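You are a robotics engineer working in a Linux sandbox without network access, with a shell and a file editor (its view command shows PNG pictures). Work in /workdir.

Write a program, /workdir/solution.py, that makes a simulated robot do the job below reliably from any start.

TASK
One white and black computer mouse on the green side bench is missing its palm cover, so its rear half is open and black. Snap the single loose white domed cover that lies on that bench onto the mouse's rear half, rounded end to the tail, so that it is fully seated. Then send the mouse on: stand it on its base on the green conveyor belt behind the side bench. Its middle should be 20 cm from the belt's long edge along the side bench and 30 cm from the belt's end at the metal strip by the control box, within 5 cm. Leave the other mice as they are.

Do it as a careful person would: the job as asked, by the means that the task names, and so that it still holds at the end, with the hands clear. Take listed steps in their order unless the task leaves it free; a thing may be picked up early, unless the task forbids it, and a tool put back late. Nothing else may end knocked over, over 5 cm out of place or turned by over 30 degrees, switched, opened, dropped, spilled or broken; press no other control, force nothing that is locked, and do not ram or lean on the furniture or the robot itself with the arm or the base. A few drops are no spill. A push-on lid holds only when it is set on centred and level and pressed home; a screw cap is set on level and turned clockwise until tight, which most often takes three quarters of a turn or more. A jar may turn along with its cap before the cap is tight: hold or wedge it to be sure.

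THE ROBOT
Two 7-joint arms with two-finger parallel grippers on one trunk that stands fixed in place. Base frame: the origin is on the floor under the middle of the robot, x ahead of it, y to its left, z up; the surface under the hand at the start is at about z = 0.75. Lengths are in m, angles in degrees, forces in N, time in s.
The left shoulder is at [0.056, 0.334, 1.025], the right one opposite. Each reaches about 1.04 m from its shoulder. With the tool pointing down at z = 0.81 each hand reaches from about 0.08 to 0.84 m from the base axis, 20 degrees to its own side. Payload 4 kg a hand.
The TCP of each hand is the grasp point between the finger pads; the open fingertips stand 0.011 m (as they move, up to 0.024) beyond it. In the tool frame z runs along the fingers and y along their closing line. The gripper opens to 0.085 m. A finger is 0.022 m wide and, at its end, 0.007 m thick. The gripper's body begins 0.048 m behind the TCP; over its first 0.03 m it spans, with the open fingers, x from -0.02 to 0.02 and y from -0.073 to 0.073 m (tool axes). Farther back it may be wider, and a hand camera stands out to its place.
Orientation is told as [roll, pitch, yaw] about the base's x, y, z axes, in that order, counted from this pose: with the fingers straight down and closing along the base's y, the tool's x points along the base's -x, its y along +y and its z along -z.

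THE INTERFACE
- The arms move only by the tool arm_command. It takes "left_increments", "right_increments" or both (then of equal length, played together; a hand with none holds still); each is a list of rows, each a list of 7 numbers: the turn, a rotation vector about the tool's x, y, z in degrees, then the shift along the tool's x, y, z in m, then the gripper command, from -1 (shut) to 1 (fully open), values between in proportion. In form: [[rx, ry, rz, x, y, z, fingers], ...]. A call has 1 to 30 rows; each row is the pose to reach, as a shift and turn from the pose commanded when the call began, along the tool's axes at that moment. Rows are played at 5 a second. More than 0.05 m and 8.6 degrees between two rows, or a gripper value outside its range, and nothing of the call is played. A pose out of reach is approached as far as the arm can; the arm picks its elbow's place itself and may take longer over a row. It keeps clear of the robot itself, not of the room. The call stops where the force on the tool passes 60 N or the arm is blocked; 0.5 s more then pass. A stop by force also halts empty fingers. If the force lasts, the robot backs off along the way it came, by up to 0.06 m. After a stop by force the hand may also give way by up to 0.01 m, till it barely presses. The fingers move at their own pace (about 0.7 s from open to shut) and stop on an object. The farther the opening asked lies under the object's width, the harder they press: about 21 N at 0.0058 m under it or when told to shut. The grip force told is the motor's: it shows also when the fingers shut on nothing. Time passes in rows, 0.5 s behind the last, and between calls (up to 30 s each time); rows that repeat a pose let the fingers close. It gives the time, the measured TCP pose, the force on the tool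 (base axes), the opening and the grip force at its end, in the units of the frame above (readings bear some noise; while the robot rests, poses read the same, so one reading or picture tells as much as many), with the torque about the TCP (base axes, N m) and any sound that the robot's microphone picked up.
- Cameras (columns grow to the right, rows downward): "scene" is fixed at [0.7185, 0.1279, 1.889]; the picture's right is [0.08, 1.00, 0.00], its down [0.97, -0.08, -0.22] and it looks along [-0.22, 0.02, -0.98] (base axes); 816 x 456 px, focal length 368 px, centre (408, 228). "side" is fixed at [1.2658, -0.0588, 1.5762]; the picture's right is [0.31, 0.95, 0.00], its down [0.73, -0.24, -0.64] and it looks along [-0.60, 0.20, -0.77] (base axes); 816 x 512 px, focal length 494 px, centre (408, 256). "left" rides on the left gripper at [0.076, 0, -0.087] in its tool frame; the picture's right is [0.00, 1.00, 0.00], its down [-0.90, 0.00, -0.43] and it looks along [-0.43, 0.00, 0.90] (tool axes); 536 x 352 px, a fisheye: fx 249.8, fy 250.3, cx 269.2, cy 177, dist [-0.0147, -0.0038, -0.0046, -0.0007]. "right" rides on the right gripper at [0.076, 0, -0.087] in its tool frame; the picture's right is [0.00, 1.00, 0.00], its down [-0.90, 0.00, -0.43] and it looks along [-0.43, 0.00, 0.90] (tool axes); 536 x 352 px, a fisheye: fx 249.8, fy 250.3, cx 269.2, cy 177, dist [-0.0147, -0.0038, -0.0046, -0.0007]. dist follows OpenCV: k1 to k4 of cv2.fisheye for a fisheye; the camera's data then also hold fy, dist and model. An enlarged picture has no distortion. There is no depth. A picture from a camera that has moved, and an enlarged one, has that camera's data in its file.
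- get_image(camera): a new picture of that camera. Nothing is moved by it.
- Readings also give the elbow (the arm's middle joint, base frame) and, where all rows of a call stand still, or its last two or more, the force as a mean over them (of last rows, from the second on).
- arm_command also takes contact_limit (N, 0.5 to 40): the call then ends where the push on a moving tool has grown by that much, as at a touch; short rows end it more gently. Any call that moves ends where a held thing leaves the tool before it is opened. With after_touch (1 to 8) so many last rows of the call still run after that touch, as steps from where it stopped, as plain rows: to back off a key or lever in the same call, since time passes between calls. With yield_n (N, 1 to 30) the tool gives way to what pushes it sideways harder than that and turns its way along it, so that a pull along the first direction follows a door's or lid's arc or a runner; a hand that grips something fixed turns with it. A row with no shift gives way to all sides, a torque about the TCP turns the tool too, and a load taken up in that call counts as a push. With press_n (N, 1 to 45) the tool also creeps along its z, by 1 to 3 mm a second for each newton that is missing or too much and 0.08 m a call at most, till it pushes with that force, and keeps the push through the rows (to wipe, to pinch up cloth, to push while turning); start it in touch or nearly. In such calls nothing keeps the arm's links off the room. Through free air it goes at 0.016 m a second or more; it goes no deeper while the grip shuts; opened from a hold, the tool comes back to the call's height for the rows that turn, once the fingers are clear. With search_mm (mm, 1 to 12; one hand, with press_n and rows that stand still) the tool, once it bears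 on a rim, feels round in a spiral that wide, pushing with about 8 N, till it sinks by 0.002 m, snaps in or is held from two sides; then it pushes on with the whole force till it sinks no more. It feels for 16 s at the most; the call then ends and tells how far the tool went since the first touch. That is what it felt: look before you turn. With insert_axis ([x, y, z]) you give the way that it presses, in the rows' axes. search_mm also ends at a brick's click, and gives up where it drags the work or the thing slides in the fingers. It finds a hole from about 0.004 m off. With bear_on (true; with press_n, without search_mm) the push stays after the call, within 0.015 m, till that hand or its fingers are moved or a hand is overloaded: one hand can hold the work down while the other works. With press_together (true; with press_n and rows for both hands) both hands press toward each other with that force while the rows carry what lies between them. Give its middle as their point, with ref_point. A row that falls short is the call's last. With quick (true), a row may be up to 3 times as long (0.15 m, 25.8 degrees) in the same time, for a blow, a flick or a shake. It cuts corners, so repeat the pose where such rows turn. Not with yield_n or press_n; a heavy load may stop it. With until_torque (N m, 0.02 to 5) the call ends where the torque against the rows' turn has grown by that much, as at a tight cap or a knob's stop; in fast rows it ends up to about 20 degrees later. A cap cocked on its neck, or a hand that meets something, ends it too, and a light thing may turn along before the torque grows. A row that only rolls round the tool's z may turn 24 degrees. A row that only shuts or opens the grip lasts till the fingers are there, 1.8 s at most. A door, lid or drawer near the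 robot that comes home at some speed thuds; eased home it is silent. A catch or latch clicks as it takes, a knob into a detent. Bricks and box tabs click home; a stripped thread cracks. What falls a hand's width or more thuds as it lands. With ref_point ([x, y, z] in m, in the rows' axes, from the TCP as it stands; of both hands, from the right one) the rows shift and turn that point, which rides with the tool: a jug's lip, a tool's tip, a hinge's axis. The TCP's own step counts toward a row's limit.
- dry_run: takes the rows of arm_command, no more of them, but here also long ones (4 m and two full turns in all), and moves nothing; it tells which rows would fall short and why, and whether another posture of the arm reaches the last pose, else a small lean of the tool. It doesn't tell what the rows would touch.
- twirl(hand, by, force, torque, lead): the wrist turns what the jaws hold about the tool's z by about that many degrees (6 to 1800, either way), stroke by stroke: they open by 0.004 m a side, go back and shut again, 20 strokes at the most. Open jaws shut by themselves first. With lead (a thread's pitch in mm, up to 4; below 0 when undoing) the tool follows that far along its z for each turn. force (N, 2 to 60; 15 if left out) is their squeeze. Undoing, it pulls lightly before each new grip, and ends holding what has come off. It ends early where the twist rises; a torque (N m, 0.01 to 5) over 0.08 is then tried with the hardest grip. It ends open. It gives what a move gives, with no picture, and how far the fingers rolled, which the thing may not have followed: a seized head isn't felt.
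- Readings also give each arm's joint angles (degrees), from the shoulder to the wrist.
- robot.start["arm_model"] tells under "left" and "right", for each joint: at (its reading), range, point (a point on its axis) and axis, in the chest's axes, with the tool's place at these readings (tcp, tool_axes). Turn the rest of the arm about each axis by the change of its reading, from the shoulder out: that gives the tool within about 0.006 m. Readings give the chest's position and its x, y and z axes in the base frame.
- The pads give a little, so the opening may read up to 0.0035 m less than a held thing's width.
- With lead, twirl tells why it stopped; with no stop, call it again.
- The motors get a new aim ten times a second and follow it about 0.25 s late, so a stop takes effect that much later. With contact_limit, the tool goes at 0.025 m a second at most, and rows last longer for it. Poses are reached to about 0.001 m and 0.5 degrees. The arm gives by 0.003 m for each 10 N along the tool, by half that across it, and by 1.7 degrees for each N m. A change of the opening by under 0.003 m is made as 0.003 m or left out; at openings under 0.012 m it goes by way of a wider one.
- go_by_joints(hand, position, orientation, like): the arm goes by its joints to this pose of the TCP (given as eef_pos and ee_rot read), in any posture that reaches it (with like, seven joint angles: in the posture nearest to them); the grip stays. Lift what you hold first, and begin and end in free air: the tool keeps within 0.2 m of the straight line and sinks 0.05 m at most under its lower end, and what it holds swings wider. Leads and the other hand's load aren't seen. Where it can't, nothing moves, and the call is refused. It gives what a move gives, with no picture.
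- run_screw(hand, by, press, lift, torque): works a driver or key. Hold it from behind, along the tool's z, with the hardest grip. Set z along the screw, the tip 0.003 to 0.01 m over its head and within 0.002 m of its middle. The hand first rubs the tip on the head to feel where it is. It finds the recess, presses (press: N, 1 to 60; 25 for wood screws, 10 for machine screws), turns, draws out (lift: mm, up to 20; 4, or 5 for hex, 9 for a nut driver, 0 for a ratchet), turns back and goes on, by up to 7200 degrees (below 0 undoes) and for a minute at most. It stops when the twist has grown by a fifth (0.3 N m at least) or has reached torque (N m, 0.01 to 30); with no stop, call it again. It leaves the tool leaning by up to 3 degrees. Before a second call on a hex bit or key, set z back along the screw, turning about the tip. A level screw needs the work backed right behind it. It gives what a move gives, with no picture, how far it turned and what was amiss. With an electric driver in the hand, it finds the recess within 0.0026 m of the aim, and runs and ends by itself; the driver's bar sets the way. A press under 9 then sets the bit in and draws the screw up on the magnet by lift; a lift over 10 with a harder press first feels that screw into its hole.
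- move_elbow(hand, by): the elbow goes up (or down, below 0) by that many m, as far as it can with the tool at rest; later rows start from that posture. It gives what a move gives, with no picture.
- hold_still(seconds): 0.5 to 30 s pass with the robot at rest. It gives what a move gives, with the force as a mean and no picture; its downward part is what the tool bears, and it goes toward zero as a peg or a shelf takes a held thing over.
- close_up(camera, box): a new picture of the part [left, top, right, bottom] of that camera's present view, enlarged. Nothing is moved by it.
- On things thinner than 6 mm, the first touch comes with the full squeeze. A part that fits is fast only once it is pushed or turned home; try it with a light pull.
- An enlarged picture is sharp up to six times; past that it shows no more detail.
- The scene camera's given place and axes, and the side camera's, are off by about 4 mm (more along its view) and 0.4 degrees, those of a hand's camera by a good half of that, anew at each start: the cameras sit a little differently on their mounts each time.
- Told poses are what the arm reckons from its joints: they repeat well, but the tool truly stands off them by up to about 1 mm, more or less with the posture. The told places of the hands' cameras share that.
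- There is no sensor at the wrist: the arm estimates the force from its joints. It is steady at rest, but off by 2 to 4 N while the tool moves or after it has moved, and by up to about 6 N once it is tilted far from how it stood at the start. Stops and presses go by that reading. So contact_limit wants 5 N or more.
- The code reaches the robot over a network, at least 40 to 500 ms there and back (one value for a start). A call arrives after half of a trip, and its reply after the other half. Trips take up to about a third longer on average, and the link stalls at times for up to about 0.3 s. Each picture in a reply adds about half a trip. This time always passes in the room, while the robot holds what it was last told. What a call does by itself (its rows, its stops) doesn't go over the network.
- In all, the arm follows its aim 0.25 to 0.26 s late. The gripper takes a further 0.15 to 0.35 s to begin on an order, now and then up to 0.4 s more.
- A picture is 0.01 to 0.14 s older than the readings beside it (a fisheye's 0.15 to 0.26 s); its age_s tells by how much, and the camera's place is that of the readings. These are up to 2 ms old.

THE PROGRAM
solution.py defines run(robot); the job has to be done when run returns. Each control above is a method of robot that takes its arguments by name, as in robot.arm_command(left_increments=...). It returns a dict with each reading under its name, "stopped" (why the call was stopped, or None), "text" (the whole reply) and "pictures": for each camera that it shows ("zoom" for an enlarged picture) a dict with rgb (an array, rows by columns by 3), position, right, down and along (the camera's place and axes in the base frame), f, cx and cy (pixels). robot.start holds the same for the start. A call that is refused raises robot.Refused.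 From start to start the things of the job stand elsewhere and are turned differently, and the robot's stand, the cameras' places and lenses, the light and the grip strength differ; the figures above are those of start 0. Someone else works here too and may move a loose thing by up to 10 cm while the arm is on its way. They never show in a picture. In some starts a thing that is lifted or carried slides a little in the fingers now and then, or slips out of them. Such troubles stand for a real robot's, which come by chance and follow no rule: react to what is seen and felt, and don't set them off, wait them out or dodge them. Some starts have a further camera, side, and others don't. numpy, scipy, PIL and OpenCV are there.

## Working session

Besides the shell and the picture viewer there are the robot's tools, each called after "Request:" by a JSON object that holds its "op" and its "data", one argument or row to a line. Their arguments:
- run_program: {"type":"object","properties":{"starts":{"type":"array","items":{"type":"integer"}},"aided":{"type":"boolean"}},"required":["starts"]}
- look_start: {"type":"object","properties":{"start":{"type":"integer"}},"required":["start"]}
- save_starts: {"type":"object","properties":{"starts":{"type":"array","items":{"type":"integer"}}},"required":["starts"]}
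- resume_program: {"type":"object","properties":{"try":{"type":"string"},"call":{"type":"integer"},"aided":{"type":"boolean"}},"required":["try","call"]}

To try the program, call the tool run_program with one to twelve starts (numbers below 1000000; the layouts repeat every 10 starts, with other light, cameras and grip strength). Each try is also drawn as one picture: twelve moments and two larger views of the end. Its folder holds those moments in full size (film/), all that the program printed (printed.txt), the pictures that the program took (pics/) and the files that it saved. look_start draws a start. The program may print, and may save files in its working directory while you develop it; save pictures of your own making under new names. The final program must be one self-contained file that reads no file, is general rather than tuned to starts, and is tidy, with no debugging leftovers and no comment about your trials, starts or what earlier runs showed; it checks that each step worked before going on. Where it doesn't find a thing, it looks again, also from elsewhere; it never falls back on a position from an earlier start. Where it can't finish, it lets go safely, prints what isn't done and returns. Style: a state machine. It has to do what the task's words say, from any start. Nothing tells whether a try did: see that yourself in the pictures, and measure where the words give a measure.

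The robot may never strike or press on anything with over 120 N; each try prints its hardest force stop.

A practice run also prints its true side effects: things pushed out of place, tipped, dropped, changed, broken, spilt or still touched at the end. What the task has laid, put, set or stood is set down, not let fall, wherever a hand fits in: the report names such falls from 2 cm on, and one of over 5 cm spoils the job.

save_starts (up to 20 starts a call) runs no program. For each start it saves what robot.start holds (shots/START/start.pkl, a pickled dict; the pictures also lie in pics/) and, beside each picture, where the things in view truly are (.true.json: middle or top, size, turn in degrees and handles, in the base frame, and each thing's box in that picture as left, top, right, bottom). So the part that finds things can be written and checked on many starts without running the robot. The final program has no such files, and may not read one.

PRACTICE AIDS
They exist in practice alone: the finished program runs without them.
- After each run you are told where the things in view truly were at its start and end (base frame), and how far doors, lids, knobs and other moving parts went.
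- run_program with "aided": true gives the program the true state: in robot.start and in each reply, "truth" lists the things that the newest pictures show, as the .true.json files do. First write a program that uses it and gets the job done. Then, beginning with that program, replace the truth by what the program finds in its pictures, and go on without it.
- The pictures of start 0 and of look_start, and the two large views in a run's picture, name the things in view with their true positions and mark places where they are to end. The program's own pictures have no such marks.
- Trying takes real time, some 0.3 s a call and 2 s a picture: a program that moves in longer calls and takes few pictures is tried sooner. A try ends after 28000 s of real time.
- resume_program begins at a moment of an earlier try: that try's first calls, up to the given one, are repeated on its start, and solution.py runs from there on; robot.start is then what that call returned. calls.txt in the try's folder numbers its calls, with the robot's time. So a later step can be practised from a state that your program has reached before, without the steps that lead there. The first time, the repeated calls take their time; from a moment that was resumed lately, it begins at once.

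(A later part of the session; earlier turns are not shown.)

View /tmp/m.png

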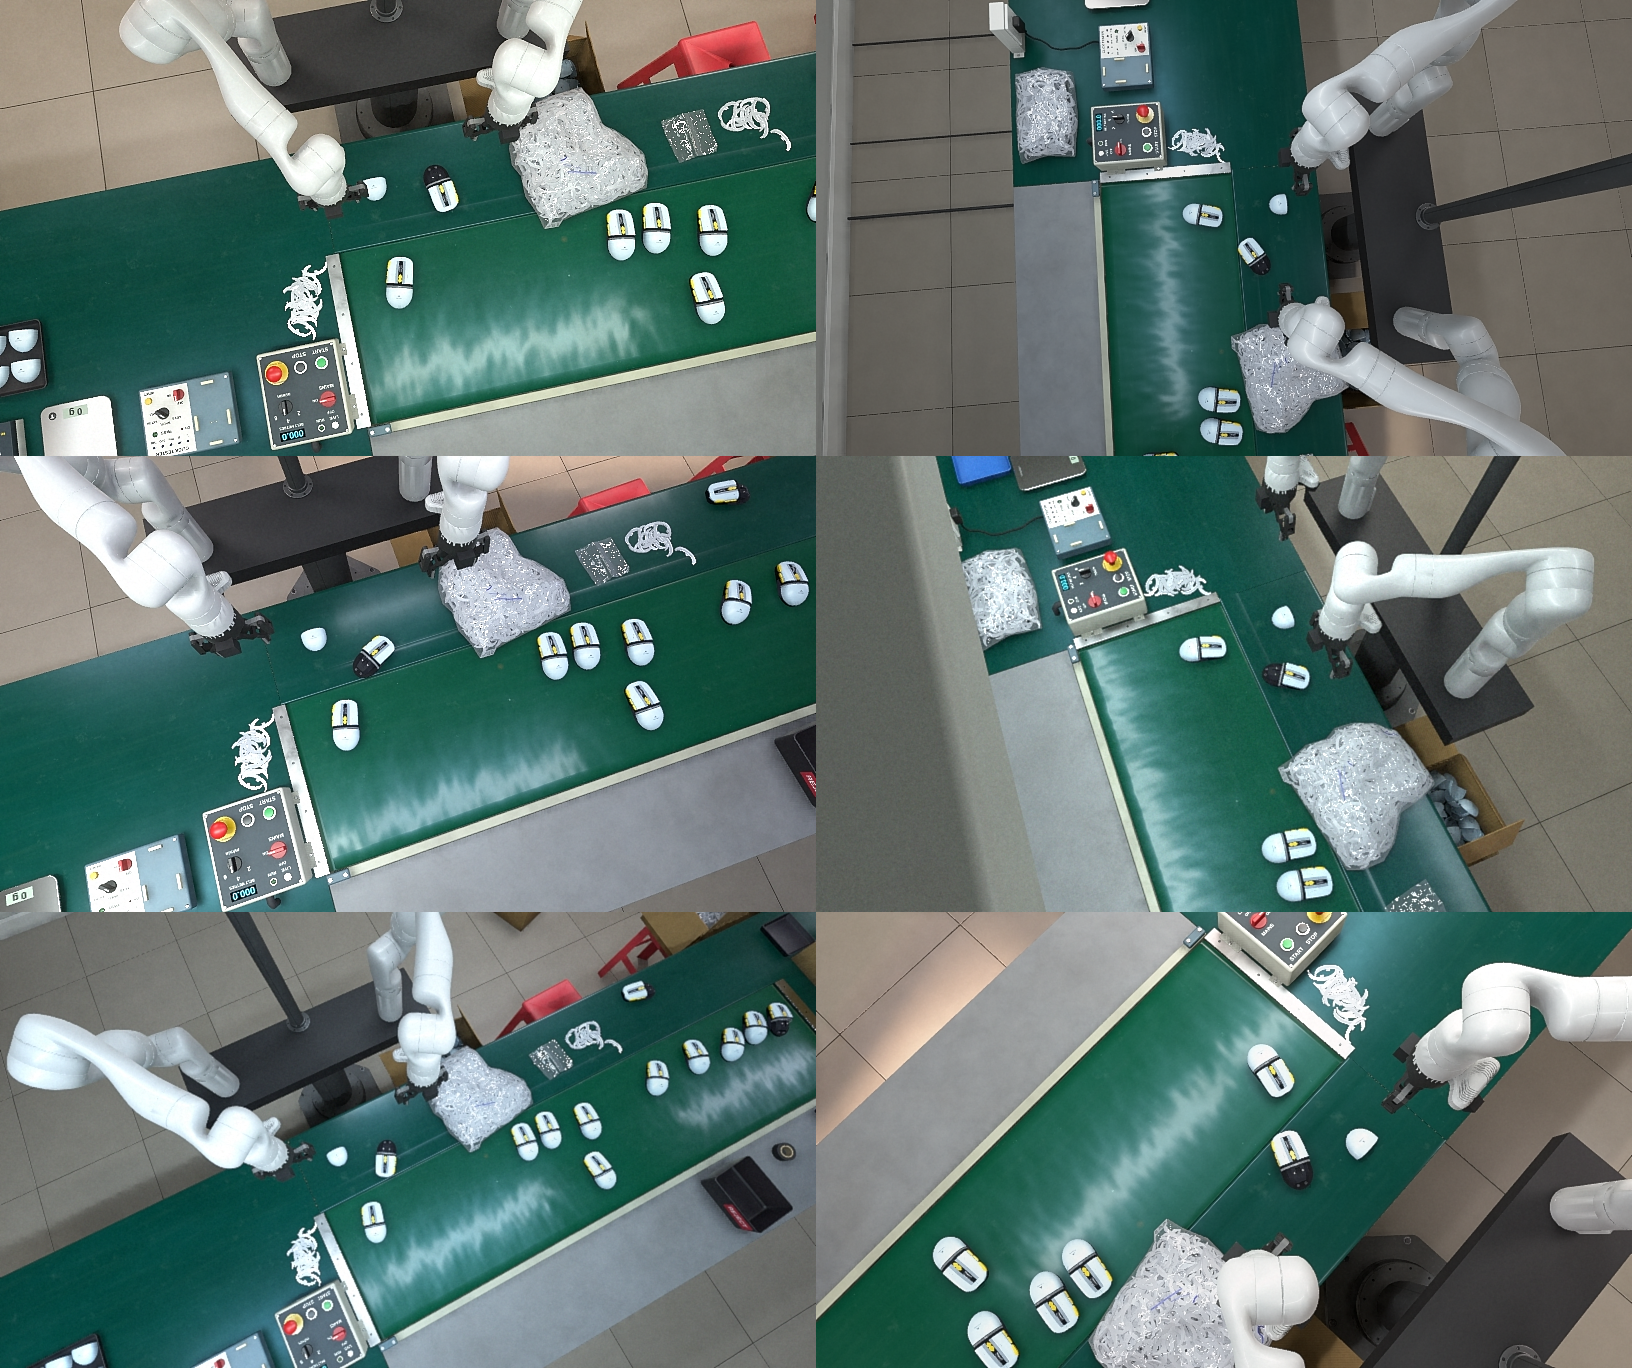

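```bash
mkdir -p /workdir/dev; cd /workdir; cat > dev/base.py <<'EOF'
import numpy as np, cv2, pickle
from scipy.spatial.transform import Rotation as Rot
DOWN = np.diag([-1.0, 1.0, -1.0])
def tool_R(roll=0, pitch=0, yaw=0):
    return Rot.from_euler('xyz', [roll, pitch, yaw], degrees=True).as_matrix() @ DOWN
def project(cam, P):
    P = np.atleast_2d(P) - np.asarray(cam['position'])
    x, y, z = P @ np.asarray(cam['right']), P @ np.asarray(cam['down']), P @ np.asarray(cam['along'])
    if cam.get('model') == 'fisheye':
        r = np.hypot(x, y) + 1e-12; t = np.arctan2(r, z); k = cam['dist']
        d = t * (1 + k[0]*t**2 + k[1]*t**4 + k[2]*t**6 + k[3]*t**8) / r
        return np.stack([cam['cx'] + cam['f']*x*d, cam['cy'] + cam['fy']*y*d], 1)
    return np.stack([cam['cx'] + cam['f']*x/z, cam['cy'] + cam.get('fy', cam['f'])*y/z], 1)
class Arm:
    def __init__(s, robot, hand):
        s.robot, s.hand, s.grip = robot, hand, 1.0
        s.last = robot.start
    @property
    def p(s): return np.array(s.last[s.hand + '_eef_pos'])
    @property
    def R(s): return tool_R(*s.last[s.hand + '_ee_rot'])
    def cmd(s, rows, **kw):
        s.last = s.robot.arm_command(**{s.hand + '_increments': [list(map(float, r)) for r in rows]}, **kw)
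        return s.last
    def move(s, p, R=None, grip=None, step=0.04, astep=7.5, **kw):
        if grip is not None: s.grip = grip
        while True:
            R0, p0 = s.R, s.p
            dp = R0.T @ (np.asarray(p) - p0)
            rv = np.zeros(3) if R is None else Rot.from_matrix(R0.T @ R).as_rotvec(degrees=True)
            n = max(1, int(np.ceil(max(np.linalg.norm(dp)/step, np.linalg.norm(rv)/astep))))
            m = min(n, 30)
            r = s.cmd([[*(rv*i/n), *(dp*i/n), s.grip] for i in range(1, m+1)], **kw)
            if m == n or r['stopped']: return r
def cam_pose(target, dist, az, el):
    """TCP pose such that hand camera looks at target from dist; az = yaw of the tool, el=tilt of the view from vertical"""
    R = Rot.from_euler('z', az, degrees=True).as_matrix() @ Rot.from_euler('y', 25.4 - el, degrees=True).as_matrix() @ DOWN
    along = R @ np.array([-0.429, 0, 0.903])
    c = np.asarray(target) - along*dist
    return c - R @ np.array([0.076, 0, -0.087]), R
EOF
cat dev/base.py > solution.py; cat >> solution.py <<'EOF'
def run(robot):
    T = robot.start['truth']
    print(type(T), str(T)[:300])
    A = Arm(robot, 'right'); L = Arm(robot, 'left')
    L.move([0.35, 0.45, 1.05])
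    print(L.last['text']); print(list(L.last), list(L.last['pictures']))
    A.last = L.last
    cover = np.array([0.44, -0.03, 0.762]); mouse = np.array([0.476, 0.127, 0.769]); fin = np.array([0.688, -0.013, 0.772])
    def look(name, t, dist, az, el, half):
        p, R = cam_pose(t, dist, az, el)
        r = A.move(p, R)
        print(name, az, el, p.round(3), r['stopped'], A.p, r['right_ee_rot'], r['right_joint angles'])
        z = robot.close_up(camera='right', box=[269-half, 177-half, 269+half, 177+half])
        return z
    z = look('cover', cover, 0.22, 0, 25, 60)
    print(z['text'], {k: (v if k != 'rgb' else v.shape) for k, v in z['pictures']['zoom'].items()})
    look('cover', cover, 0.22, 0, 0, 60)
    look('cover', cover, 0.25, 0, 55, 60)
    look('cover', cover, 0.25, 90, 55, 60)
    look('mouse', mouse, 0.25, 75, 55, 80)
    look('mouse', mouse, 0.22, 75, 0, 90)
    look('mouse', mouse, 0.22, -15, 25, 90)
    look('fin', fin, 0.25, 75, 55, 80)
    look('fin', fin, 0.22, 75, 0, 90)
    look('fin', fin, 0.22, -15, 25, 90)
EOF
```

```text
(no output)
```

Request:
{"op": "run_program", "data": {
  "starts": [0],
  "aided": true
}}

```text
start 0: the program ran to its end; ended at 29 s after 21 calls; force stops 0; side effects: none; picture: runs/002_start0/film.png
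truly, at the start (base frame, m): finished mouse middle [0.476, 0.127, 0.769], turned 75.0 degrees; conveyor belt top [0.83, 0.25, 0.753], turned -90.0 degrees; frosted light guide middle [0.615, -0.215, 0.757], turned -81.0 degrees; frosted light guide middle [0.63, -0.238, 0.759], turned 0.0 degrees; frosted light guide middle [0.645, -0.239, 0.758], turned -134.0 degrees; frosted light guide middle [0.643, -0.225, 0.752], turned -157.0 degrees; frosted light guide middle [0.655, -0.264, 0.77], turned -180.0 degrees; frosted light guide middle [0.648, -0.251, 0.76], turned -110.0 degrees; frosted light guide middle [0.656, -0.268, 0.761], turned -111.0 degrees; frosted light guide middle [0.67, -0.252, 0.767], turned 52.0 degrees; white palm cover middle [0.44, -0.03, 0.762], turned -90.0 degrees; frosted light guide middle [0.662, -0.274, 0.754], turned -131.0 degrees; frosted light guide middle [0.67, -0.275, 0.762], turned -8.0 degrees; frosted light guide middle [0.7, -0.242, 0.766], turned -148.0 degrees; frosted light guide middle [0.687, -0.265, 0.763], turned 95.0 degrees; frosted light guide middle [0.7, -0.247, 0.767], turned 64.0 degrees
truly, at the end (base frame, m): finished mouse middle [0.476, 0.127, 0.769], turned 75.0 degrees; conveyor belt top [0.83, 0.25, 0.753], turned -90.0 degrees; yellow speed button middle [0.679, -0.011, 0.787], slid to -0.0 (shut 0.0, open 0.001); frosted light guide middle [0.699, -0.016, 0.781], turned -105.0 degrees; left mouse button middle [0.658, -0.024, 0.78], turned to -0.0 degrees (shut 0.0, open 1.0); right mouse button middle [0.668, 0.011, 0.78], turned to -0.0 degrees (shut 0.0, open 1.0); scroll wheel middle [0.655, -0.004, 0.777], turned to -0.0 degrees (shut 0.0, open 360.0); yellow thumb button middle [0.668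, -0.04, 0.775], slid to -0.0 (shut 0.0, open 0.001); finished mouse middle [0.688, -0.013, 0.772], turned -105.0 degrees; white palm cover middle [0.726, -0.023, 0.777], turned -105.0 degrees; right mouse button middle [0.496, 0.102, 0.777], turned to -0.0 degrees (shut 0.0, open 1.0); scroll wheel middle [0.509, 0.118, 0.774], turned to -0.0 degrees (shut 0.0, open 360.0); left mouse button middle [0.506, 0.138, 0.777], turned to -0.0 degrees (shut 0.0, open 1.0); frosted light guide middle [0.615, -0.215, 0.757], turned -81.0 degrees; yellow speed button middle [0.485, 0.125, 0.784], slid to -0.0 (shut 0.0, open 0.001); frosted light guide middle [0.643, -0.225, 0.752], turned -157.0 degrees
truly, parts that move: right mouse button turns from 0 (shut) to 1 (open) degrees: -0 at the start, -0 to -0 on the way, -0 at the end; yellow speed button slides from 0 (shut) to 1 (open) mm: -0 at the start, -0 to -0 on the way, -0 at the end; scroll wheel turns from 0 (shut) to 360 (open) degrees: -0 at the start, -0 to -0 on the way, -0 at the end; left mouse button turns from 0 (shut) to 1 (open) degrees: -0 at the start, -0 to -0 on the way, -0 at the end; scroll wheel turns from 0 (shut) to 360 (open) degrees: -0 at the start, -0 to -0 on the way, -0 at the end; left mouse button turns from 0 (shut) to 1 (open) degrees: -0 at the start, -0 to -0 on the way, -0 at the end; right mouse button turns from 0 (shut) to 1 (open) degrees: -0 at the start, -0 to -0 on the way, -0 at the end; right mouse button turns from 0 (shut) to 1 (open) degrees: -0 at the start, -0 to -0 on the way, -0 at the end
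left_elbow: [0.056, 0.5689, 1.3721]
right_eef_pos: [0.5105, -0.1887, 0.9784]
right_ee_rot: [-0.1, 0.0, 0.0]
right_force: [0.4, 0.8, 0.2]
right_ft_torque: [-0.07, 0.14, 0.02]
right_finger_gap: 0.0853
right_finger_force: 0.1
right_joint angles: [-11.0, 32.9, -46.6, 85.3, 24.5, 72.4, 141.5]
right_elbow: [0.2789, -0.3799, 1.3811]
left joints allow a turn about the tool's z of: [50.0, -360.0]
chest position: [0.0001, -0.0, 1.0247]
chest axes: [[1.0, 0.0001, 0.0], [-0.0001, 1.0, 0.0], [0.0, 0.0, 1.0]]
['stopped', 'text', 'clock', 'left_eef_pos', 'left_ee_rot', 'left_force', 'left_ft_torque', 'left_finger_gap', 'left_finger_force', 'left_joint angles', 'left_elbow', 'right_eef_pos', 'right_ee_rot', 'right_force', 'right_ft_torque', 'right_finger_gap', 'right_finger_force', 'right_joint angles', 'right_elbow', "left joints allow a turn about the tool's z of", 'chest position', 'chest axes', 'truth', 'pictures'] []
cover 0 25 [ 0.422 -0.03   0.874] None [ 0.4221 -0.0292  0.8733] [-0.3, 0.6, -0.1] [13.8, 40.0, -41.7, 94.6, 30.1, 57.8, 114.4]
4.29 times; it has an f, cx and cy of its own {'position': array([ 0.3476, -0.0296,  0.9608]), 'right': array([ 0.0016,  1.    , -0.0039]), 'down': array([9.076e-01, 2.000e-04, 4.199e-01]), 'along': array([ 0.4199, -0.0043, -0.9076]), 'f': 1071.5, 'cx': 268.7, 'cy': 267.8, 'age_s': 0.17, 'rgb': (536, 536, 3)}
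cover 0 0 [ 0.471 -0.03   0.871] None [ 0.4713 -0.0303  0.871 ] [0.4, 25.2, 0.1] [11.0, 59.8, -44.2, 61.0, 19.7, 89.2, 132.5]
cover 0 55 [ 0.344 -0.03   0.867] None [ 0.3444 -0.0308  0.8688] [0.0, -29.4, 0.0] [60.2, 24.1, -7.4, 125.9, 62.4, 34.1, 59.1]
cover 90 55 [ 0.44  -0.126  0.867] None [ 0.4403 -0.1258  0.8669] [-0.3, -29.7, 90.2] [-14.5, 32.9, -30.8, 115.4, 155.0, -31.7, 99.8]
mouse 75 55 [0.451 0.035 0.874] None [0.4504 0.0356 0.8734] [0.1, -29.4, 75.2] [19.1, 32.3, -17.9, 109.4, 149.5, -20.1, 69.7]
mouse 75 0 [0.484 0.157 0.878] None [0.4806 0.1409 0.877 ] [-0.1, 18.5, 74.9] [52.3, 77.1, 23.9, 2.8, 164.7, -117.1, 26.5]
mouse -15 25 [0.459 0.132 0.881] None [0.4588 0.1315 0.8815] [0.1, 0.6, -15.1] [68.4, 54.0, 45.8, 62.9, 142.9, -76.8, -42.4]
fin 75 55 [ 0.663 -0.105  0.877] None [ 0.6624 -0.105   0.8776] [-0.1, -29.4, 75.2] [12.6, 46.2, 8.9, 76.6, 137.0, -54.0, 93.1]
fin 75 0 [0.696 0.017 0.881] None [ 0.6852 -0.0254  0.8804] [-0.3, 6.4, 75.0] [28.9, 75.8, 38.6, 2.2, 146.8, -106.5, 48.8]
fin -15 25 [ 0.671 -0.008  0.884] None [ 0.6709 -0.0081  0.8843] [0.2, 0.5, -15.2] [37.3, 66.3, 46.0, 30.2, 138.4, -91.9, -31.3]
```

```bash
cd /workdir; ls runs/002_start0 runs/002_start0/pics; head -20 runs/002_start0/printed.txt | cut -c1-400; cat runs/002_start0/calls.txt | cut -c1-150
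cat > dev/mont.py <<'EOF'
import sys
from PIL import Image
def mont(files, out, cols=3, w=536):
    ims=[Image.open(f).convert('RGB') if isinstance(f,str) else Image.fromarray(f) for f in files]
    ims=[i.resize((w,int(i.height*w/i.width)),Image.LANCZOS) if i.width!=w else i for i in ims]
    h=max(i.height for i in ims); rows=(len(ims)+cols-1)//cols
    W=Image.new('RGB',(w*cols,h*rows))
    for k,i in enumerate(ims): W.paste(i,((k%cols)*w,(k//cols)*h))
    W.save(out)
if __name__=='__main__':
    mont(sys.argv[4:],sys.argv[1],int(sys.argv[2]),int(sys.argv[3]))
EOF
python3 dev/mont.py /tmp/m.png 4 480 runs/002_start0/pics/*zoom*.png
```

```text
runs/002_start0:
calls.txt
film
film.png
pics
printed.txt
solution.py

runs/002_start0/pics:
000_left.json
000_left.png
000_right.json
000_right.png
000_scene.json
000_scene.png
000_side.json
000_side.png
003_zoom.json
003_zoom.png
006_zoom.json
006_zoom.png
008_zoom.json
008_zoom.png
011_zoom.json
011_zoom.png
013_zoom.json
013_zoom.png
015_zoom.json
015_zoom.png
018_zoom.json
018_zoom.png
020_zoom.json
020_zoom.png
023_zoom.json
023_zoom.png
025_zoom.json
025_zoom.png
<class 'list'> [{'name': 'finished mouse', 'centre': [0.476, 0.127, 0.769], 'size': [0.066, 0.126, 0.039], 'yaw': 75.0, 'tilt': 0, 'foot_top_z': [0.75, 0.789]}, {'name': 'conveyor belt', 'top': [0.83, 0.25, 0.753], 'size': [0.72, 0.3], 'yaw': -90.0}, {'name': 'frosted light guide', 'centre': [0.615, -0.215, 0.757]
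clock: 1.7
left_eef_pos: [0.3494, 0.4502, 1.0502]
left_ee_rot: [-0.4, -0.4, 0.0]
left_force: [0.4, 2.3, -0.2]
left_ft_torque: [-0.36, 0.07, -0.07]
left_finger_gap: 0.0853
left_finger_force: 0.1
left_joint angles: [-87.8, 35.4, -103.7, 103.0, 34.0, 86.7, 159.3]
left_elbow: [0.056, 0.5689, 1.3721]
right_eef_pos: [0.5105, -0.1887, 0.9784]
right_ee_rot: [-0.1, 0.0, 0.0]
right_force: [0.4, 0.8, 0.2]
right_ft_torque: [-0.07, 0.14, 0.02]
right_finger_gap: 0.0853
right_finger_force: 0.1
right_joint angles: [-11.0, 32.9, -46.6, 85.3, 24.5, 72.4, 141.5]
right_elbow: [0.2789, -0.3799, 1.3811]
left joints allow a turn about the tool's z of: [50.0, -360.0]
chest position: [0.0001, -0.0, 1.0247]
1 1.7 s arm_command
2 3.7 s arm_command
3 3.8 s close_up
4 5.5 s arm_command
5 5.5 s close_up
6 8.0 s arm_command
7 8.1 s close_up
8 11.5 s arm_command
9 11.6 s close_up
10 13.3 s arm_command
11 13.3 s close_up
12 16.4 s arm_command
13 16.5 s close_up
14 19.8 s arm_command
15 19.8 s close_up
16 23.1 s arm_command
17 23.2 s close_up
18 25.5 s arm_command
19 25.6 s close_up
20 28.8 s arm_command
21 28.9 s close_up
```

View /tmp/m.png

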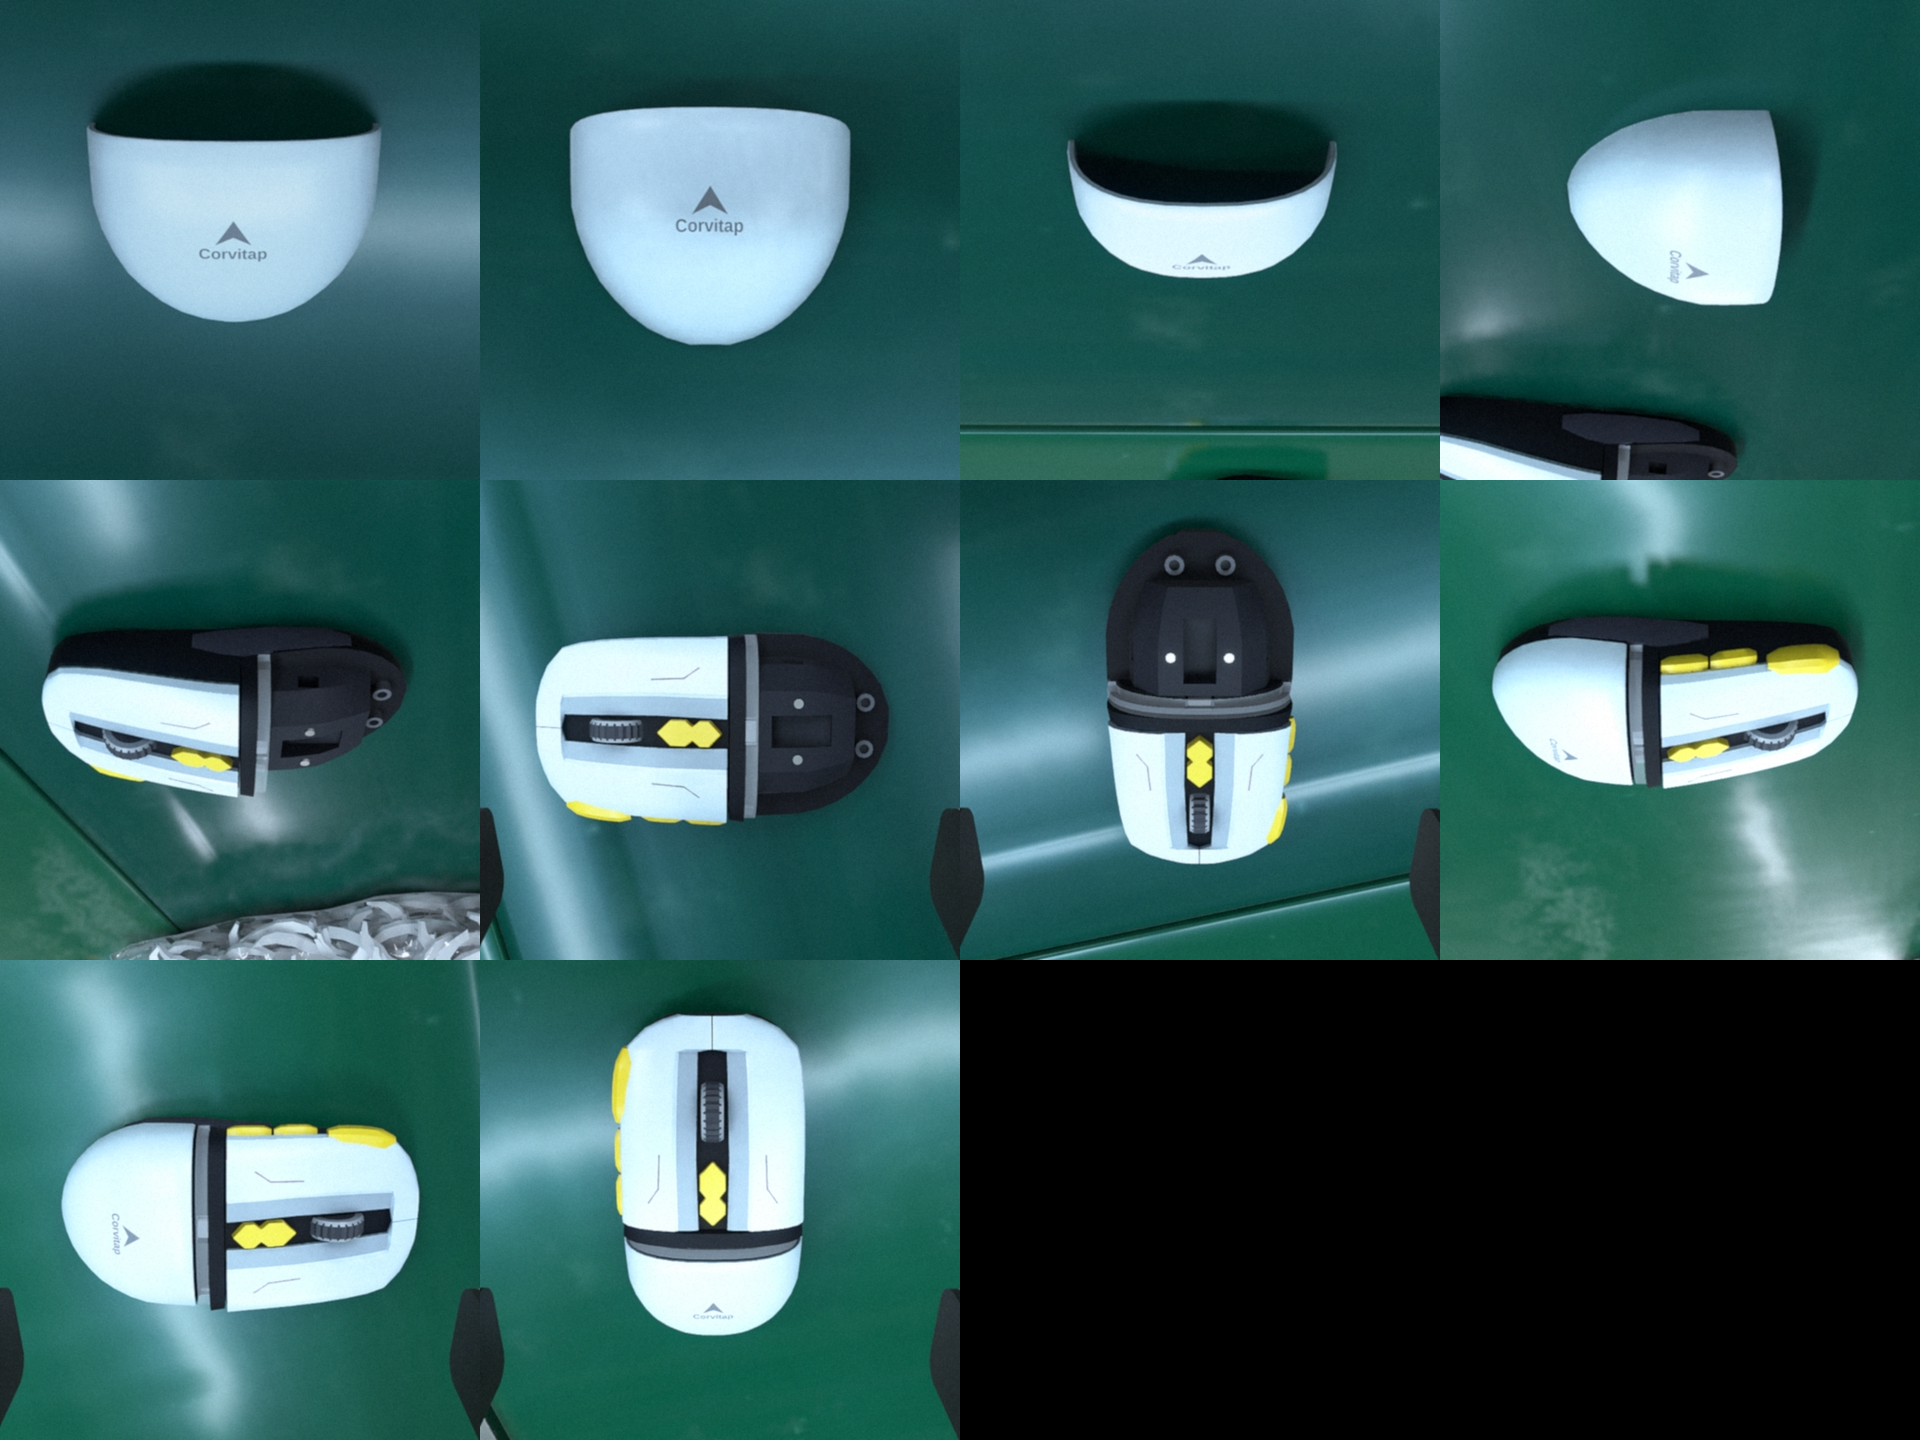

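```bash
cd /workdir; cat dev/base.py > solution.py; cat >> solution.py <<'EOF'
def Rz(a): return Rot.from_euler('z', a, degrees=True).as_matrix()
def Ry(a): return Rot.from_euler('y', a, degrees=True).as_matrix()
def zoom_at(robot, camname, P, half):
    cam = robot.get_image(camera=camname)['pictures'][camname]
    u, v = project(cam, P)[0]
    return robot.close_up(camera=camname, box=[int(u-half), int(v-half), int(u+half), int(v+half)])
def run(robot):
    T = {o['name']: o for o in robot.start['truth'][::-1]}
    c = np.array(T['white palm cover']['centre']); m = np.array(T['finished mouse']['centre']); tail = T['finished mouse']['yaw'] + 90
    A = Arm(robot, 'left'); B = Arm(robot, 'right')
    def rep(tag, r):
        print(tag, r['clock'], r['stopped'], r['left_eef_pos'], r['left_ee_rot'], r['left_force'], r['left_ft_torque'], r['left_finger_gap'], r['left_finger_force'], r['left_joint angles'])
        for l in r['text'].split('\n'):
            if not l.startswith(('left_', 'right_', 'chest', 'clock')): print('    |', l)
    def tru(r):
        print('   ', [(o['name'][:8], o['centre'], o['yaw'], o['tilt']) for o in r['truth'] if o['name'] in ('white palm cover', 'finished mouse')])
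    B.move([0.45, -0.38, 1.0]); A.last = B.last
    g = np.array([c[0]-0.011, c[1], 0.770])
    d = robot.dry_run(left_increments=[[0,0,0,0,0,0.1,1],[0,0,-170,0,0,0.1,1],[0,0,-170,0.6,0,0.1,1]]); print(d)
    rep('above', A.move(g + [0, 0, 0.08], tool_R()))
    tru(zoom_at(robot, 'left', c, 90))
    rep('above', A.move(g + [0, 0, 0.02], tool_R()))
    rep('down', A.move(g, tool_R(), step=0.01, contact_limit=8))
    tru(zoom_at(robot, 'left', c, 110))
    rep('shut', A.cmd([[0,0,0,0,0,0,-1]]*2)); A.grip = -1
    tru(zoom_at(robot, 'left', c, 110))
    Rc = Ry(-9); pt = Rc.T @ (A.p - c); Rt = Rc.T @ A.R
    rep('lift', A.move(g + [0, 0, 0.10], tool_R()))
    tru(zoom_at(robot, 'left', A.p, 110))
    Rm = Rz(tail); seat = m + Rm @ [0.0388, 0, 0.005]
    p, R = seat + Rm @ pt, Rm @ Rt
    rep('over', A.move(p + [0, 0, 0.07], R))
    tru(zoom_at(robot, 'left', A.p, 110))
    rep('over', A.move(p + [0, 0, 0.02], R))
    tru(zoom_at(robot, 'left', A.p, 110))
    B.last = A.last
    pb, Rb = cam_pose(seat, 0.25, 90, 65)
    B.move(pb + [0,0,0.05], Rb); B.move(pb, Rb); A.last = B.last
    tru(zoom_at(robot, 'right', seat, 70))
    rep('touch', A.move(p + [0, 0, -0.004], R, step=0.002, contact_limit=6))
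    print('expected', p)
    tru(zoom_at(robot, 'right', seat, 70))
    for f in (10, 18, 26):
        rep('press%d' % f, A.cmd([[0,0,0,0,0,0,-1]]*8, press_n=f, insert_axis=list(A.R.T @ [0,0,-1.0])))
        tru(zoom_at(robot, 'right', seat, 70))
    rep('open', A.cmd([[0,0,0,0,0,0,1]]*2)); A.grip = 1
    rep('up', A.move(p + [0, 0, 0.07], R))
    tru(zoom_at(robot, 'right', seat, 70))
    tru(zoom_at(robot, 'left', seat, 90))
EOF
```

```text
(no output)
```

Request:
{"op": "run_program", "data": {
  "starts": [0],
  "aided": true
}}

```text
start 0: the program crashed; ended at 8 s after 9 calls; force stops 0; side effects: none; picture: runs/003_start0/film.png
truly, at the start (base frame, m): finished mouse middle [0.476, 0.127, 0.769], turned 75.0 degrees; conveyor belt top [0.83, 0.25, 0.753], turned -90.0 degrees; frosted light guide middle [0.615, -0.215, 0.757], turned -81.0 degrees; frosted light guide middle [0.63, -0.238, 0.759], turned 0.0 degrees; frosted light guide middle [0.645, -0.239, 0.758], turned -134.0 degrees; frosted light guide middle [0.643, -0.225, 0.752], turned -157.0 degrees; frosted light guide middle [0.655, -0.264, 0.77], turned -180.0 degrees; frosted light guide middle [0.648, -0.251, 0.76], turned -110.0 degrees; frosted light guide middle [0.656, -0.268, 0.761], turned -111.0 degrees; frosted light guide middle [0.67, -0.252, 0.767], turned 52.0 degrees; white palm cover middle [0.44, -0.03, 0.762], turned -90.0 degrees; frosted light guide middle [0.662, -0.274, 0.754], turned -131.0 degrees; frosted light guide middle [0.67, -0.275, 0.762], turned -8.0 degrees; frosted light guide middle [0.7, -0.242, 0.766], turned -148.0 degrees; frosted light guide middle [0.687, -0.265, 0.763], turned 95.0 degrees; frosted light guide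 middle [0.7, -0.247, 0.767], turned 64.0 degrees
truly, at the end (base frame, m): finished mouse middle [0.476, 0.127, 0.769], turned 75.0 degrees; conveyor belt top [0.83, 0.25, 0.753], turned -90.0 degrees; white palm cover middle [0.44, -0.03, 0.762], turned -90.0 degrees; right mouse button middle [0.496, 0.102, 0.777], turned to -0.0 degrees (shut 0.0, open 1.0); frosted light guide middle [0.465, 0.13, 0.778], turned 75.0 degrees; yellow speed button middle [0.485, 0.125, 0.784], slid to -0.0 (shut 0.0, open 0.001); left mouse button middle [0.506, 0.138, 0.777], turned to -0.0 degrees (shut 0.0, open 1.0); scroll wheel middle [0.655, -0.004, 0.777], turned to -0.0 degrees (shut 0.0, open 360.0); left mouse button middle [0.658, -0.024, 0.78], turned to -0.0 degrees (shut 0.0, open 1.0); yellow thumb button middle [0.668, -0.04, 0.775], slid to -0.0 (shut 0.0, open 0.001); right mouse button middle [0.668, 0.011, 0.78], turned to -0.0 degrees (shut 0.0, open 1.0); yellow speed button middle [0.679, -0.011, 0.787], slid to -0.0 (shut 0.0, open 0.001); finished mouse middle [0.688, -0.013, 0.772], turned -105.0 degrees; frosted light guide middle [0.615, -0.215, 0.757], turned -81.0 degrees; frosted light guide middle [0.699, -0.016, 0.781], turned -105.0 degrees; frosted light guide middle [0.643, -0.225, 0.752], turned -157.0 degrees
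truly, parts that move: yellow speed button slides from 0 (shut) to 1 (open) mm: -0 at the start, -0 to -0 on the way, -0 at the end; left mouse button turns from 0 (shut) to 1 (open) degrees: -0 at the start, -0 to -0 on the way, -0 at the end; scroll wheel turns from 0 (shut) to 360 (open) degrees: -0 at the start, -0 to -0 on the way, -0 at the end; right mouse button turns from 0 (shut) to 1 (open) degrees: -0 at the start, -0 to -0 on the way, -0 at the end; right mouse button turns from 0 (shut) to 1 (open) degrees: -0 at the start, -0 to -0 on the way, -0 at the end; scroll wheel turns from 0 (shut) to 360 (open) degrees: -0 at the start, -0 to -0 on the way, -0 at the end; left mouse button turns from 0 (shut) to 1 (open) degrees: -0 at the start, -0 to -0 on the way, -0 at the end; scroll wheel turns from 0 (shut) to 360 (open) degrees: -0 at the start, -0 to -0 on the way, -0 at the end
'turns', 'axis': [0.26, 0.96, 0.0], 'pivot': [0.509, 0.118, 0.774], 'now': -0.0, 'shut_open': [0.0, 360.0]}, {'name': 'frosted light guide', 'centre': [0.67, -0.275, 0.762], 'size': [0.065, 0.004, 0.023], 'yaw': -8.0, 'tilt': 85, 'foot_top_z': [0.75, 0.774]}, {'name': 'frosted light guide', 'centre': [0.662, -0.274, 0.754], 'size': [0.065, 0.004, 0.023], 'yaw': -131.0, 'tilt': 99, 'foot_top_z': [0.749, 0.758]}, {'name': 'frosted light guide', 'centre': [0.645, -0.239, 0.758], 'size': [0.065, 0.004, 0.023], 'yaw': -134.0, 'tilt': 119, 'foot_top_z': [0.748, 0.769]}, {'name': 'right mouse button', 'centre': [0.496, 0.102, 0.777], 'handles': [[0.512, 0.1, 0.777]], 'moves': 'turns', 'axis': [0.26, 0.96, 0.0], 'pivot': [0.473, 0.128, 0.784], 'now': -0.0, 'shut_open': [0.0, 1.0]}], 'pictures': {}}
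above 4.7 None [0.4292, -0.0303, 0.8497] [-0.1, 0.1, 0.1] [0.2, 1.2, -1.0] [-0.32, 0.15, -0.01] 0.0853 0.0 [16.9, 49.9, -49.8, 87.0, 41.0, 62.6, 103.9]
    | left joints allow a turn about the tool's z of: [90.0, -360.0]
    [('finished', [0.476, 0.127, 0.769], 75.0, 0), ('white pa', [0.44, -0.03, 0.762], -90.0, 9), ('finished', [0.688, -0.013, 0.772], -105.0, 0), ('white pa', [0.726, -0.023, 0.777], -105.0, 0)]
above 6.0 None [0.429, -0.0295, 0.7893] [0.1, -0.2, 0.1] [0.5, 1.5, -0.5] [-0.29, 0.14, -0.08] 0.0853 0.1 [18.8, 54.4, -45.8, 90.0, 45.3, 55.6, 100.5]
    | left joints allow a turn about the tool's z of: [90.0, -360.0]
down 7.3 None [0.4289, -0.03, 0.7713] [0.1, -0.2, 0.1] [0.6, 2.5, 0.1] [-0.45, 0.33, 0.15] 0.0853 0.0 [19.4, 56.0, -44.5, 90.5, 46.6, 53.5, 99.6]
    | left joints allow a turn about the tool's z of: [90.0, -360.0]
Traceback (most recent call last):
  File "solution.py", line 64, in run
    tru(zoom_at(robot, 'left', c, 110))
        ~~~~~~~^^^^^^^^^^^^^^^^^^^^^^^
  File "solution.py", line 46, in zoom_at
    return robot.close_up(camera=camname, box=[int(u-half), int(v-half), int(u+half), int(v+half)])
           ~~~~~~~~~~~~~~^^^^^^^^^^^^^^^^^^^^^^^^^^^^^^^^^^^^^^^^^^^^^^^^^^^^^^^^^^^^^^^^^^^^^^^^^^
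Refused: 361 is not a number from 0 to 352
```

```bash
cd /workdir; head -c 900 runs/003_start0/printed.txt; python3 - <<'EOF'
s=open('solution.py').read()
s=s.replace("""    return robot.close_up(camera=camname, box=[int(u-half)""","""    H, W = cam['rgb'].shape[:2]
    u = np.clip(u, half, W-half); v = np.clip(v, half, H-half)
    return robot.close_up(camera=camname, box=[int(u-half)""")
s=s.replace("; print(d)","; print(d['text'], list(d))")
s=s.replace("'clock')): print","'clock', 'left joints', 'right joints')): print")
s+="    print('\\n'*40)\n"
open('solution.py','w').write(s)
EOF
```

```text
{'stopped': None, 'text': "left hand would fall short: row 3 (row 3: the arm would meet the robot's body; short by 0.31 m and 0.0 degrees; another posture of the arm reaches the last pose)", 'left hand would fall short': "row 3 (row 3: the arm would meet the robot's body; short by 0.31 m and 0.0 degrees; another posture of the arm reaches the last pose)", 'truth': [{'name': 'finished mouse', 'centre': [0.476, 0.127, 0.769], 'size': [0.066, 0.126, 0.039], 'yaw': 75.0, 'tilt': 0, 'foot_top_z': [0.75, 0.789]}, {'name': 'conveyor belt', 'top': [0.83, 0.25, 0.753], 'size': [0.72, 0.3], 'yaw': -90.0}, {'name': 'frosted light guide', 'centre': [0.465, 0.13, 0.778], 'size': [0.065, 0.004, 0.023], 'yaw': 75.0, 'tilt': 0, 'foot_top_z': [0.766, 0.79]}, {'name': 'yellow speed button', 'centre': [0.485, 0.125, 0.784], 'moves': 'slides', 'axis': [0.0, 0.0, -1.0], 'now': -0.0, 'shut_open': [0.0, 0.001]
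```

Request:
{"op": "run_program", "data": {
  "starts": [0],
  "aided": true
}}

```text
start 0: the program ran to its end; ended at 36 s after 43 calls; force stops 0; side effects: none; picture: runs/004_start0/film.png
truly, at the start (base frame, m): finished mouse middle [0.476, 0.127, 0.769], turned 75.0 degrees; conveyor belt top [0.83, 0.25, 0.753], turned -90.0 degrees; frosted light guide middle [0.615, -0.215, 0.757], turned -81.0 degrees; frosted light guide middle [0.63, -0.238, 0.759], turned 0.0 degrees; frosted light guide middle [0.645, -0.239, 0.758], turned -134.0 degrees; frosted light guide middle [0.643, -0.225, 0.752], turned -157.0 degrees; frosted light guide middle [0.655, -0.264, 0.77], turned -180.0 degrees; frosted light guide middle [0.648, -0.251, 0.76], turned -110.0 degrees; frosted light guide middle [0.656, -0.268, 0.761], turned -111.0 degrees; frosted light guide middle [0.67, -0.252, 0.767], turned 52.0 degrees; white palm cover middle [0.44, -0.03, 0.762], turned -90.0 degrees; frosted light guide middle [0.662, -0.274, 0.754], turned -131.0 degrees; frosted light guide middle [0.67, -0.275, 0.762], turned -8.0 degrees; frosted light guide middle [0.7, -0.242, 0.766], turned -148.0 degrees; frosted light guide middle [0.687, -0.265, 0.763], turned 95.0 degrees; frosted light guide middle [0.7, -0.247, 0.767], turned 64.0 degrees
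truly, at the end (base frame, m): finished mouse middle [0.476, 0.127, 0.769], turned 75.0 degrees; conveyor belt top [0.83, 0.25, 0.753], turned -90.0 degrees; frosted light guide middle [0.465, 0.13, 0.778], turned 75.0 degrees; yellow speed button middle [0.485, 0.125, 0.784], slid to -0.0 (shut 0.0, open 0.001); yellow thumb button middle [0.496, 0.153, 0.772], slid to -0.0 (shut 0.0, open 0.001); left mouse button middle [0.506, 0.138, 0.777], turned to -0.0 degrees (shut 0.0, open 1.0); right mouse button middle [0.496, 0.102, 0.777], turned to -0.0 degrees (shut 0.0, open 1.0); scroll wheel middle [0.509, 0.118, 0.774], turned to -0.0 degrees (shut 0.0, open 360.0); white palm cover middle [0.374, 0.134, 0.76], turned 126.0 degrees; scroll wheel middle [0.655, -0.004, 0.777], turned to -0.0 degrees (shut 0.0, open 360.0); left mouse button middle [0.658, -0.024, 0.78], turned to -0.0 degrees (shut 0.0, open 1.0); right mouse button middle [0.668, 0.011, 0.78], turned to -0.0 degrees (shut 0.0, open 1.0); yellow speed button middle [0.679, -0.011, 0.787], slid to -0.0 (shut 0.0, open 0.001); yellow thumb button middle [0.668, -0.04, 0.775], slid to -0.0 (shut 0.0, open 0.001); finished mouse middle [0.688, -0.013, 0.772], turned -105.0 degrees; frosted light guide middle [0.699, -0.016, 0.781], turned -105.0 degrees
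truly, parts that move: yellow speed button slides from 0 (shut) to 1 (open) mm: -0 at the start, -0 to -0 on the way, -0 at the end; left mouse button turns from 0 (shut) to 1 (open) degrees: -0 at the start, -0 to -0 on the way, -0 at the end; scroll wheel turns from 0 (shut) to 360 (open) degrees: -0 at the start, -0 to -0 on the way, -0 at the end; right mouse button turns from 0 (shut) to 1 (open) degrees: -0 at the start, -0 to -0 on the way, -0 at the end; right mouse button turns from 0 (shut) to 1 (open) degrees: -0 at the start, -0 to -0 on the way, -0 at the end; scroll wheel turns from 0 (shut) to 360 (open) degrees: -0 at the start, -0 to -0 on the way, -0 at the end; left mouse button turns from 0 (shut) to 1 (open) degrees: -0 at the start, -0 to -0 on the way, -0 at the end; scroll wheel turns from 0 (shut) to 360 (open) degrees: -0 at the start, -0 to -0 on the way, -0 at the end
 pa', [0.374, 0.134, 0.76], 126.0, 156), ('finished', [0.688, -0.013, 0.772], -105.0, 0), ('white pa', [0.726, -0.023, 0.777], -105.0, 0)]
    [('finished', [0.476, 0.127, 0.769], 75.0, 0), ('white pa', [0.374, 0.134, 0.76], 126.0, 156), ('finished', [0.688, -0.013, 0.772], -105.0, 0)]
touch 24.5 stopped in row 4 (left hand): the force on the tool changed by as much as was asked; the commanded pose now lies on the row's line, as far along as the tool got [0.4472, 0.1344, 0.8032] [-0.1, 9.0, 164.8] [0.1, 0.3, 0.6] [-0.28, 0.22, -0.06] 0.0 16.1 [25.7, 32.7, -3.3, 116.7, 10.4, 22.3, -22.6]
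    | stopped in row 4 (left hand): the force on the tool changed by as much as was asked; the commanded pose now lies on the row's line, as far along as the tool got
expected [0.44753732 0.13483361 0.78508817]
    [('finished', [0.476, 0.127, 0.769], 75.0, 0), ('white pa', [0.374, 0.134, 0.76], 126.0, 156), ('finished', [0.688, -0.013, 0.772], -105.0, 0)]
press10 26.9 None [0.4472, 0.1347, 0.8032] [-0.1, 9.1, 164.9] [-2.0, 2.2, 10.7] [-0.23, 0.34, -0.06] 0.0 11.1 [25.7, 32.7, -3.2, 116.8, 10.4, 22.1, -22.6]
    [('finished', [0.476, 0.127, 0.769], 75.0, 0), ('white pa', [0.374, 0.134, 0.76], 126.0, 156), ('finished', [0.688, -0.013, 0.772], -105.0, 0)]
press18 29.4 None [0.4472, 0.1347, 0.8032] [-0.1, 9.1, 164.9] [-3.7, 3.1, 16.9] [-0.2, 0.36, -0.08] 0.0 10.8 [25.8, 32.7, -3.2, 116.8, 10.4, 22.1, -22.6]
    [('finished', [0.476, 0.127, 0.769], 75.0, 0), ('white pa', [0.374, 0.134, 0.76], 126.0, 156), ('finished', [0.688, -0.013, 0.772], -105.0, 0)]
press26 31.8 None [0.4472, 0.1347, 0.8031] [-0.1, 9.1, 164.9] [-5.7, 4.6, 25.3] [-0.19, 0.43, -0.06] 0.0 10.7 [25.8, 32.7, -3.2, 116.8, 10.4, 22.0, -22.6]
    [('finished', [0.476, 0.127, 0.769], 75.0, 0), ('white pa', [0.374, 0.134, 0.76], 126.0, 156), ('finished', [0.688, -0.013, 0.772], -105.0, 0)]
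open 34.4 None [0.4474, 0.1343, 0.8026] [-0.1, 8.9, 164.8] [1.0, 0.3, -0.1] [-0.22, 0.32, -0.05] 0.0853 0.0 [25.8, 32.8, -3.3, 116.6, 10.3, 22.2, -22.5]
up 35.4 None [0.4473, 0.1351, 0.8439] [0.3, 9.2, 165.3] [1.3, 1.8, 0.3] [-0.29, -0.01, -0.17] 0.0853 0.0 [24.0, 27.6, -5.1, 114.9, 8.8, 28.9, -21.0]
    [('finished', [0.476, 0.127, 0.769], 75.0, 0), ('white pa', [0.374, 0.134, 0.76], 126.0, 156), ('finished', [0.688, -0.013, 0.772], -105.0, 0)]
    [('finished', [0.476, 0.127, 0.769], 75.0, 0), ('white pa', [0.374, 0.134, 0.76], 126.0, 156), ('finished', [0.688, -0.013, 0.772], -105.0, 0)]
```

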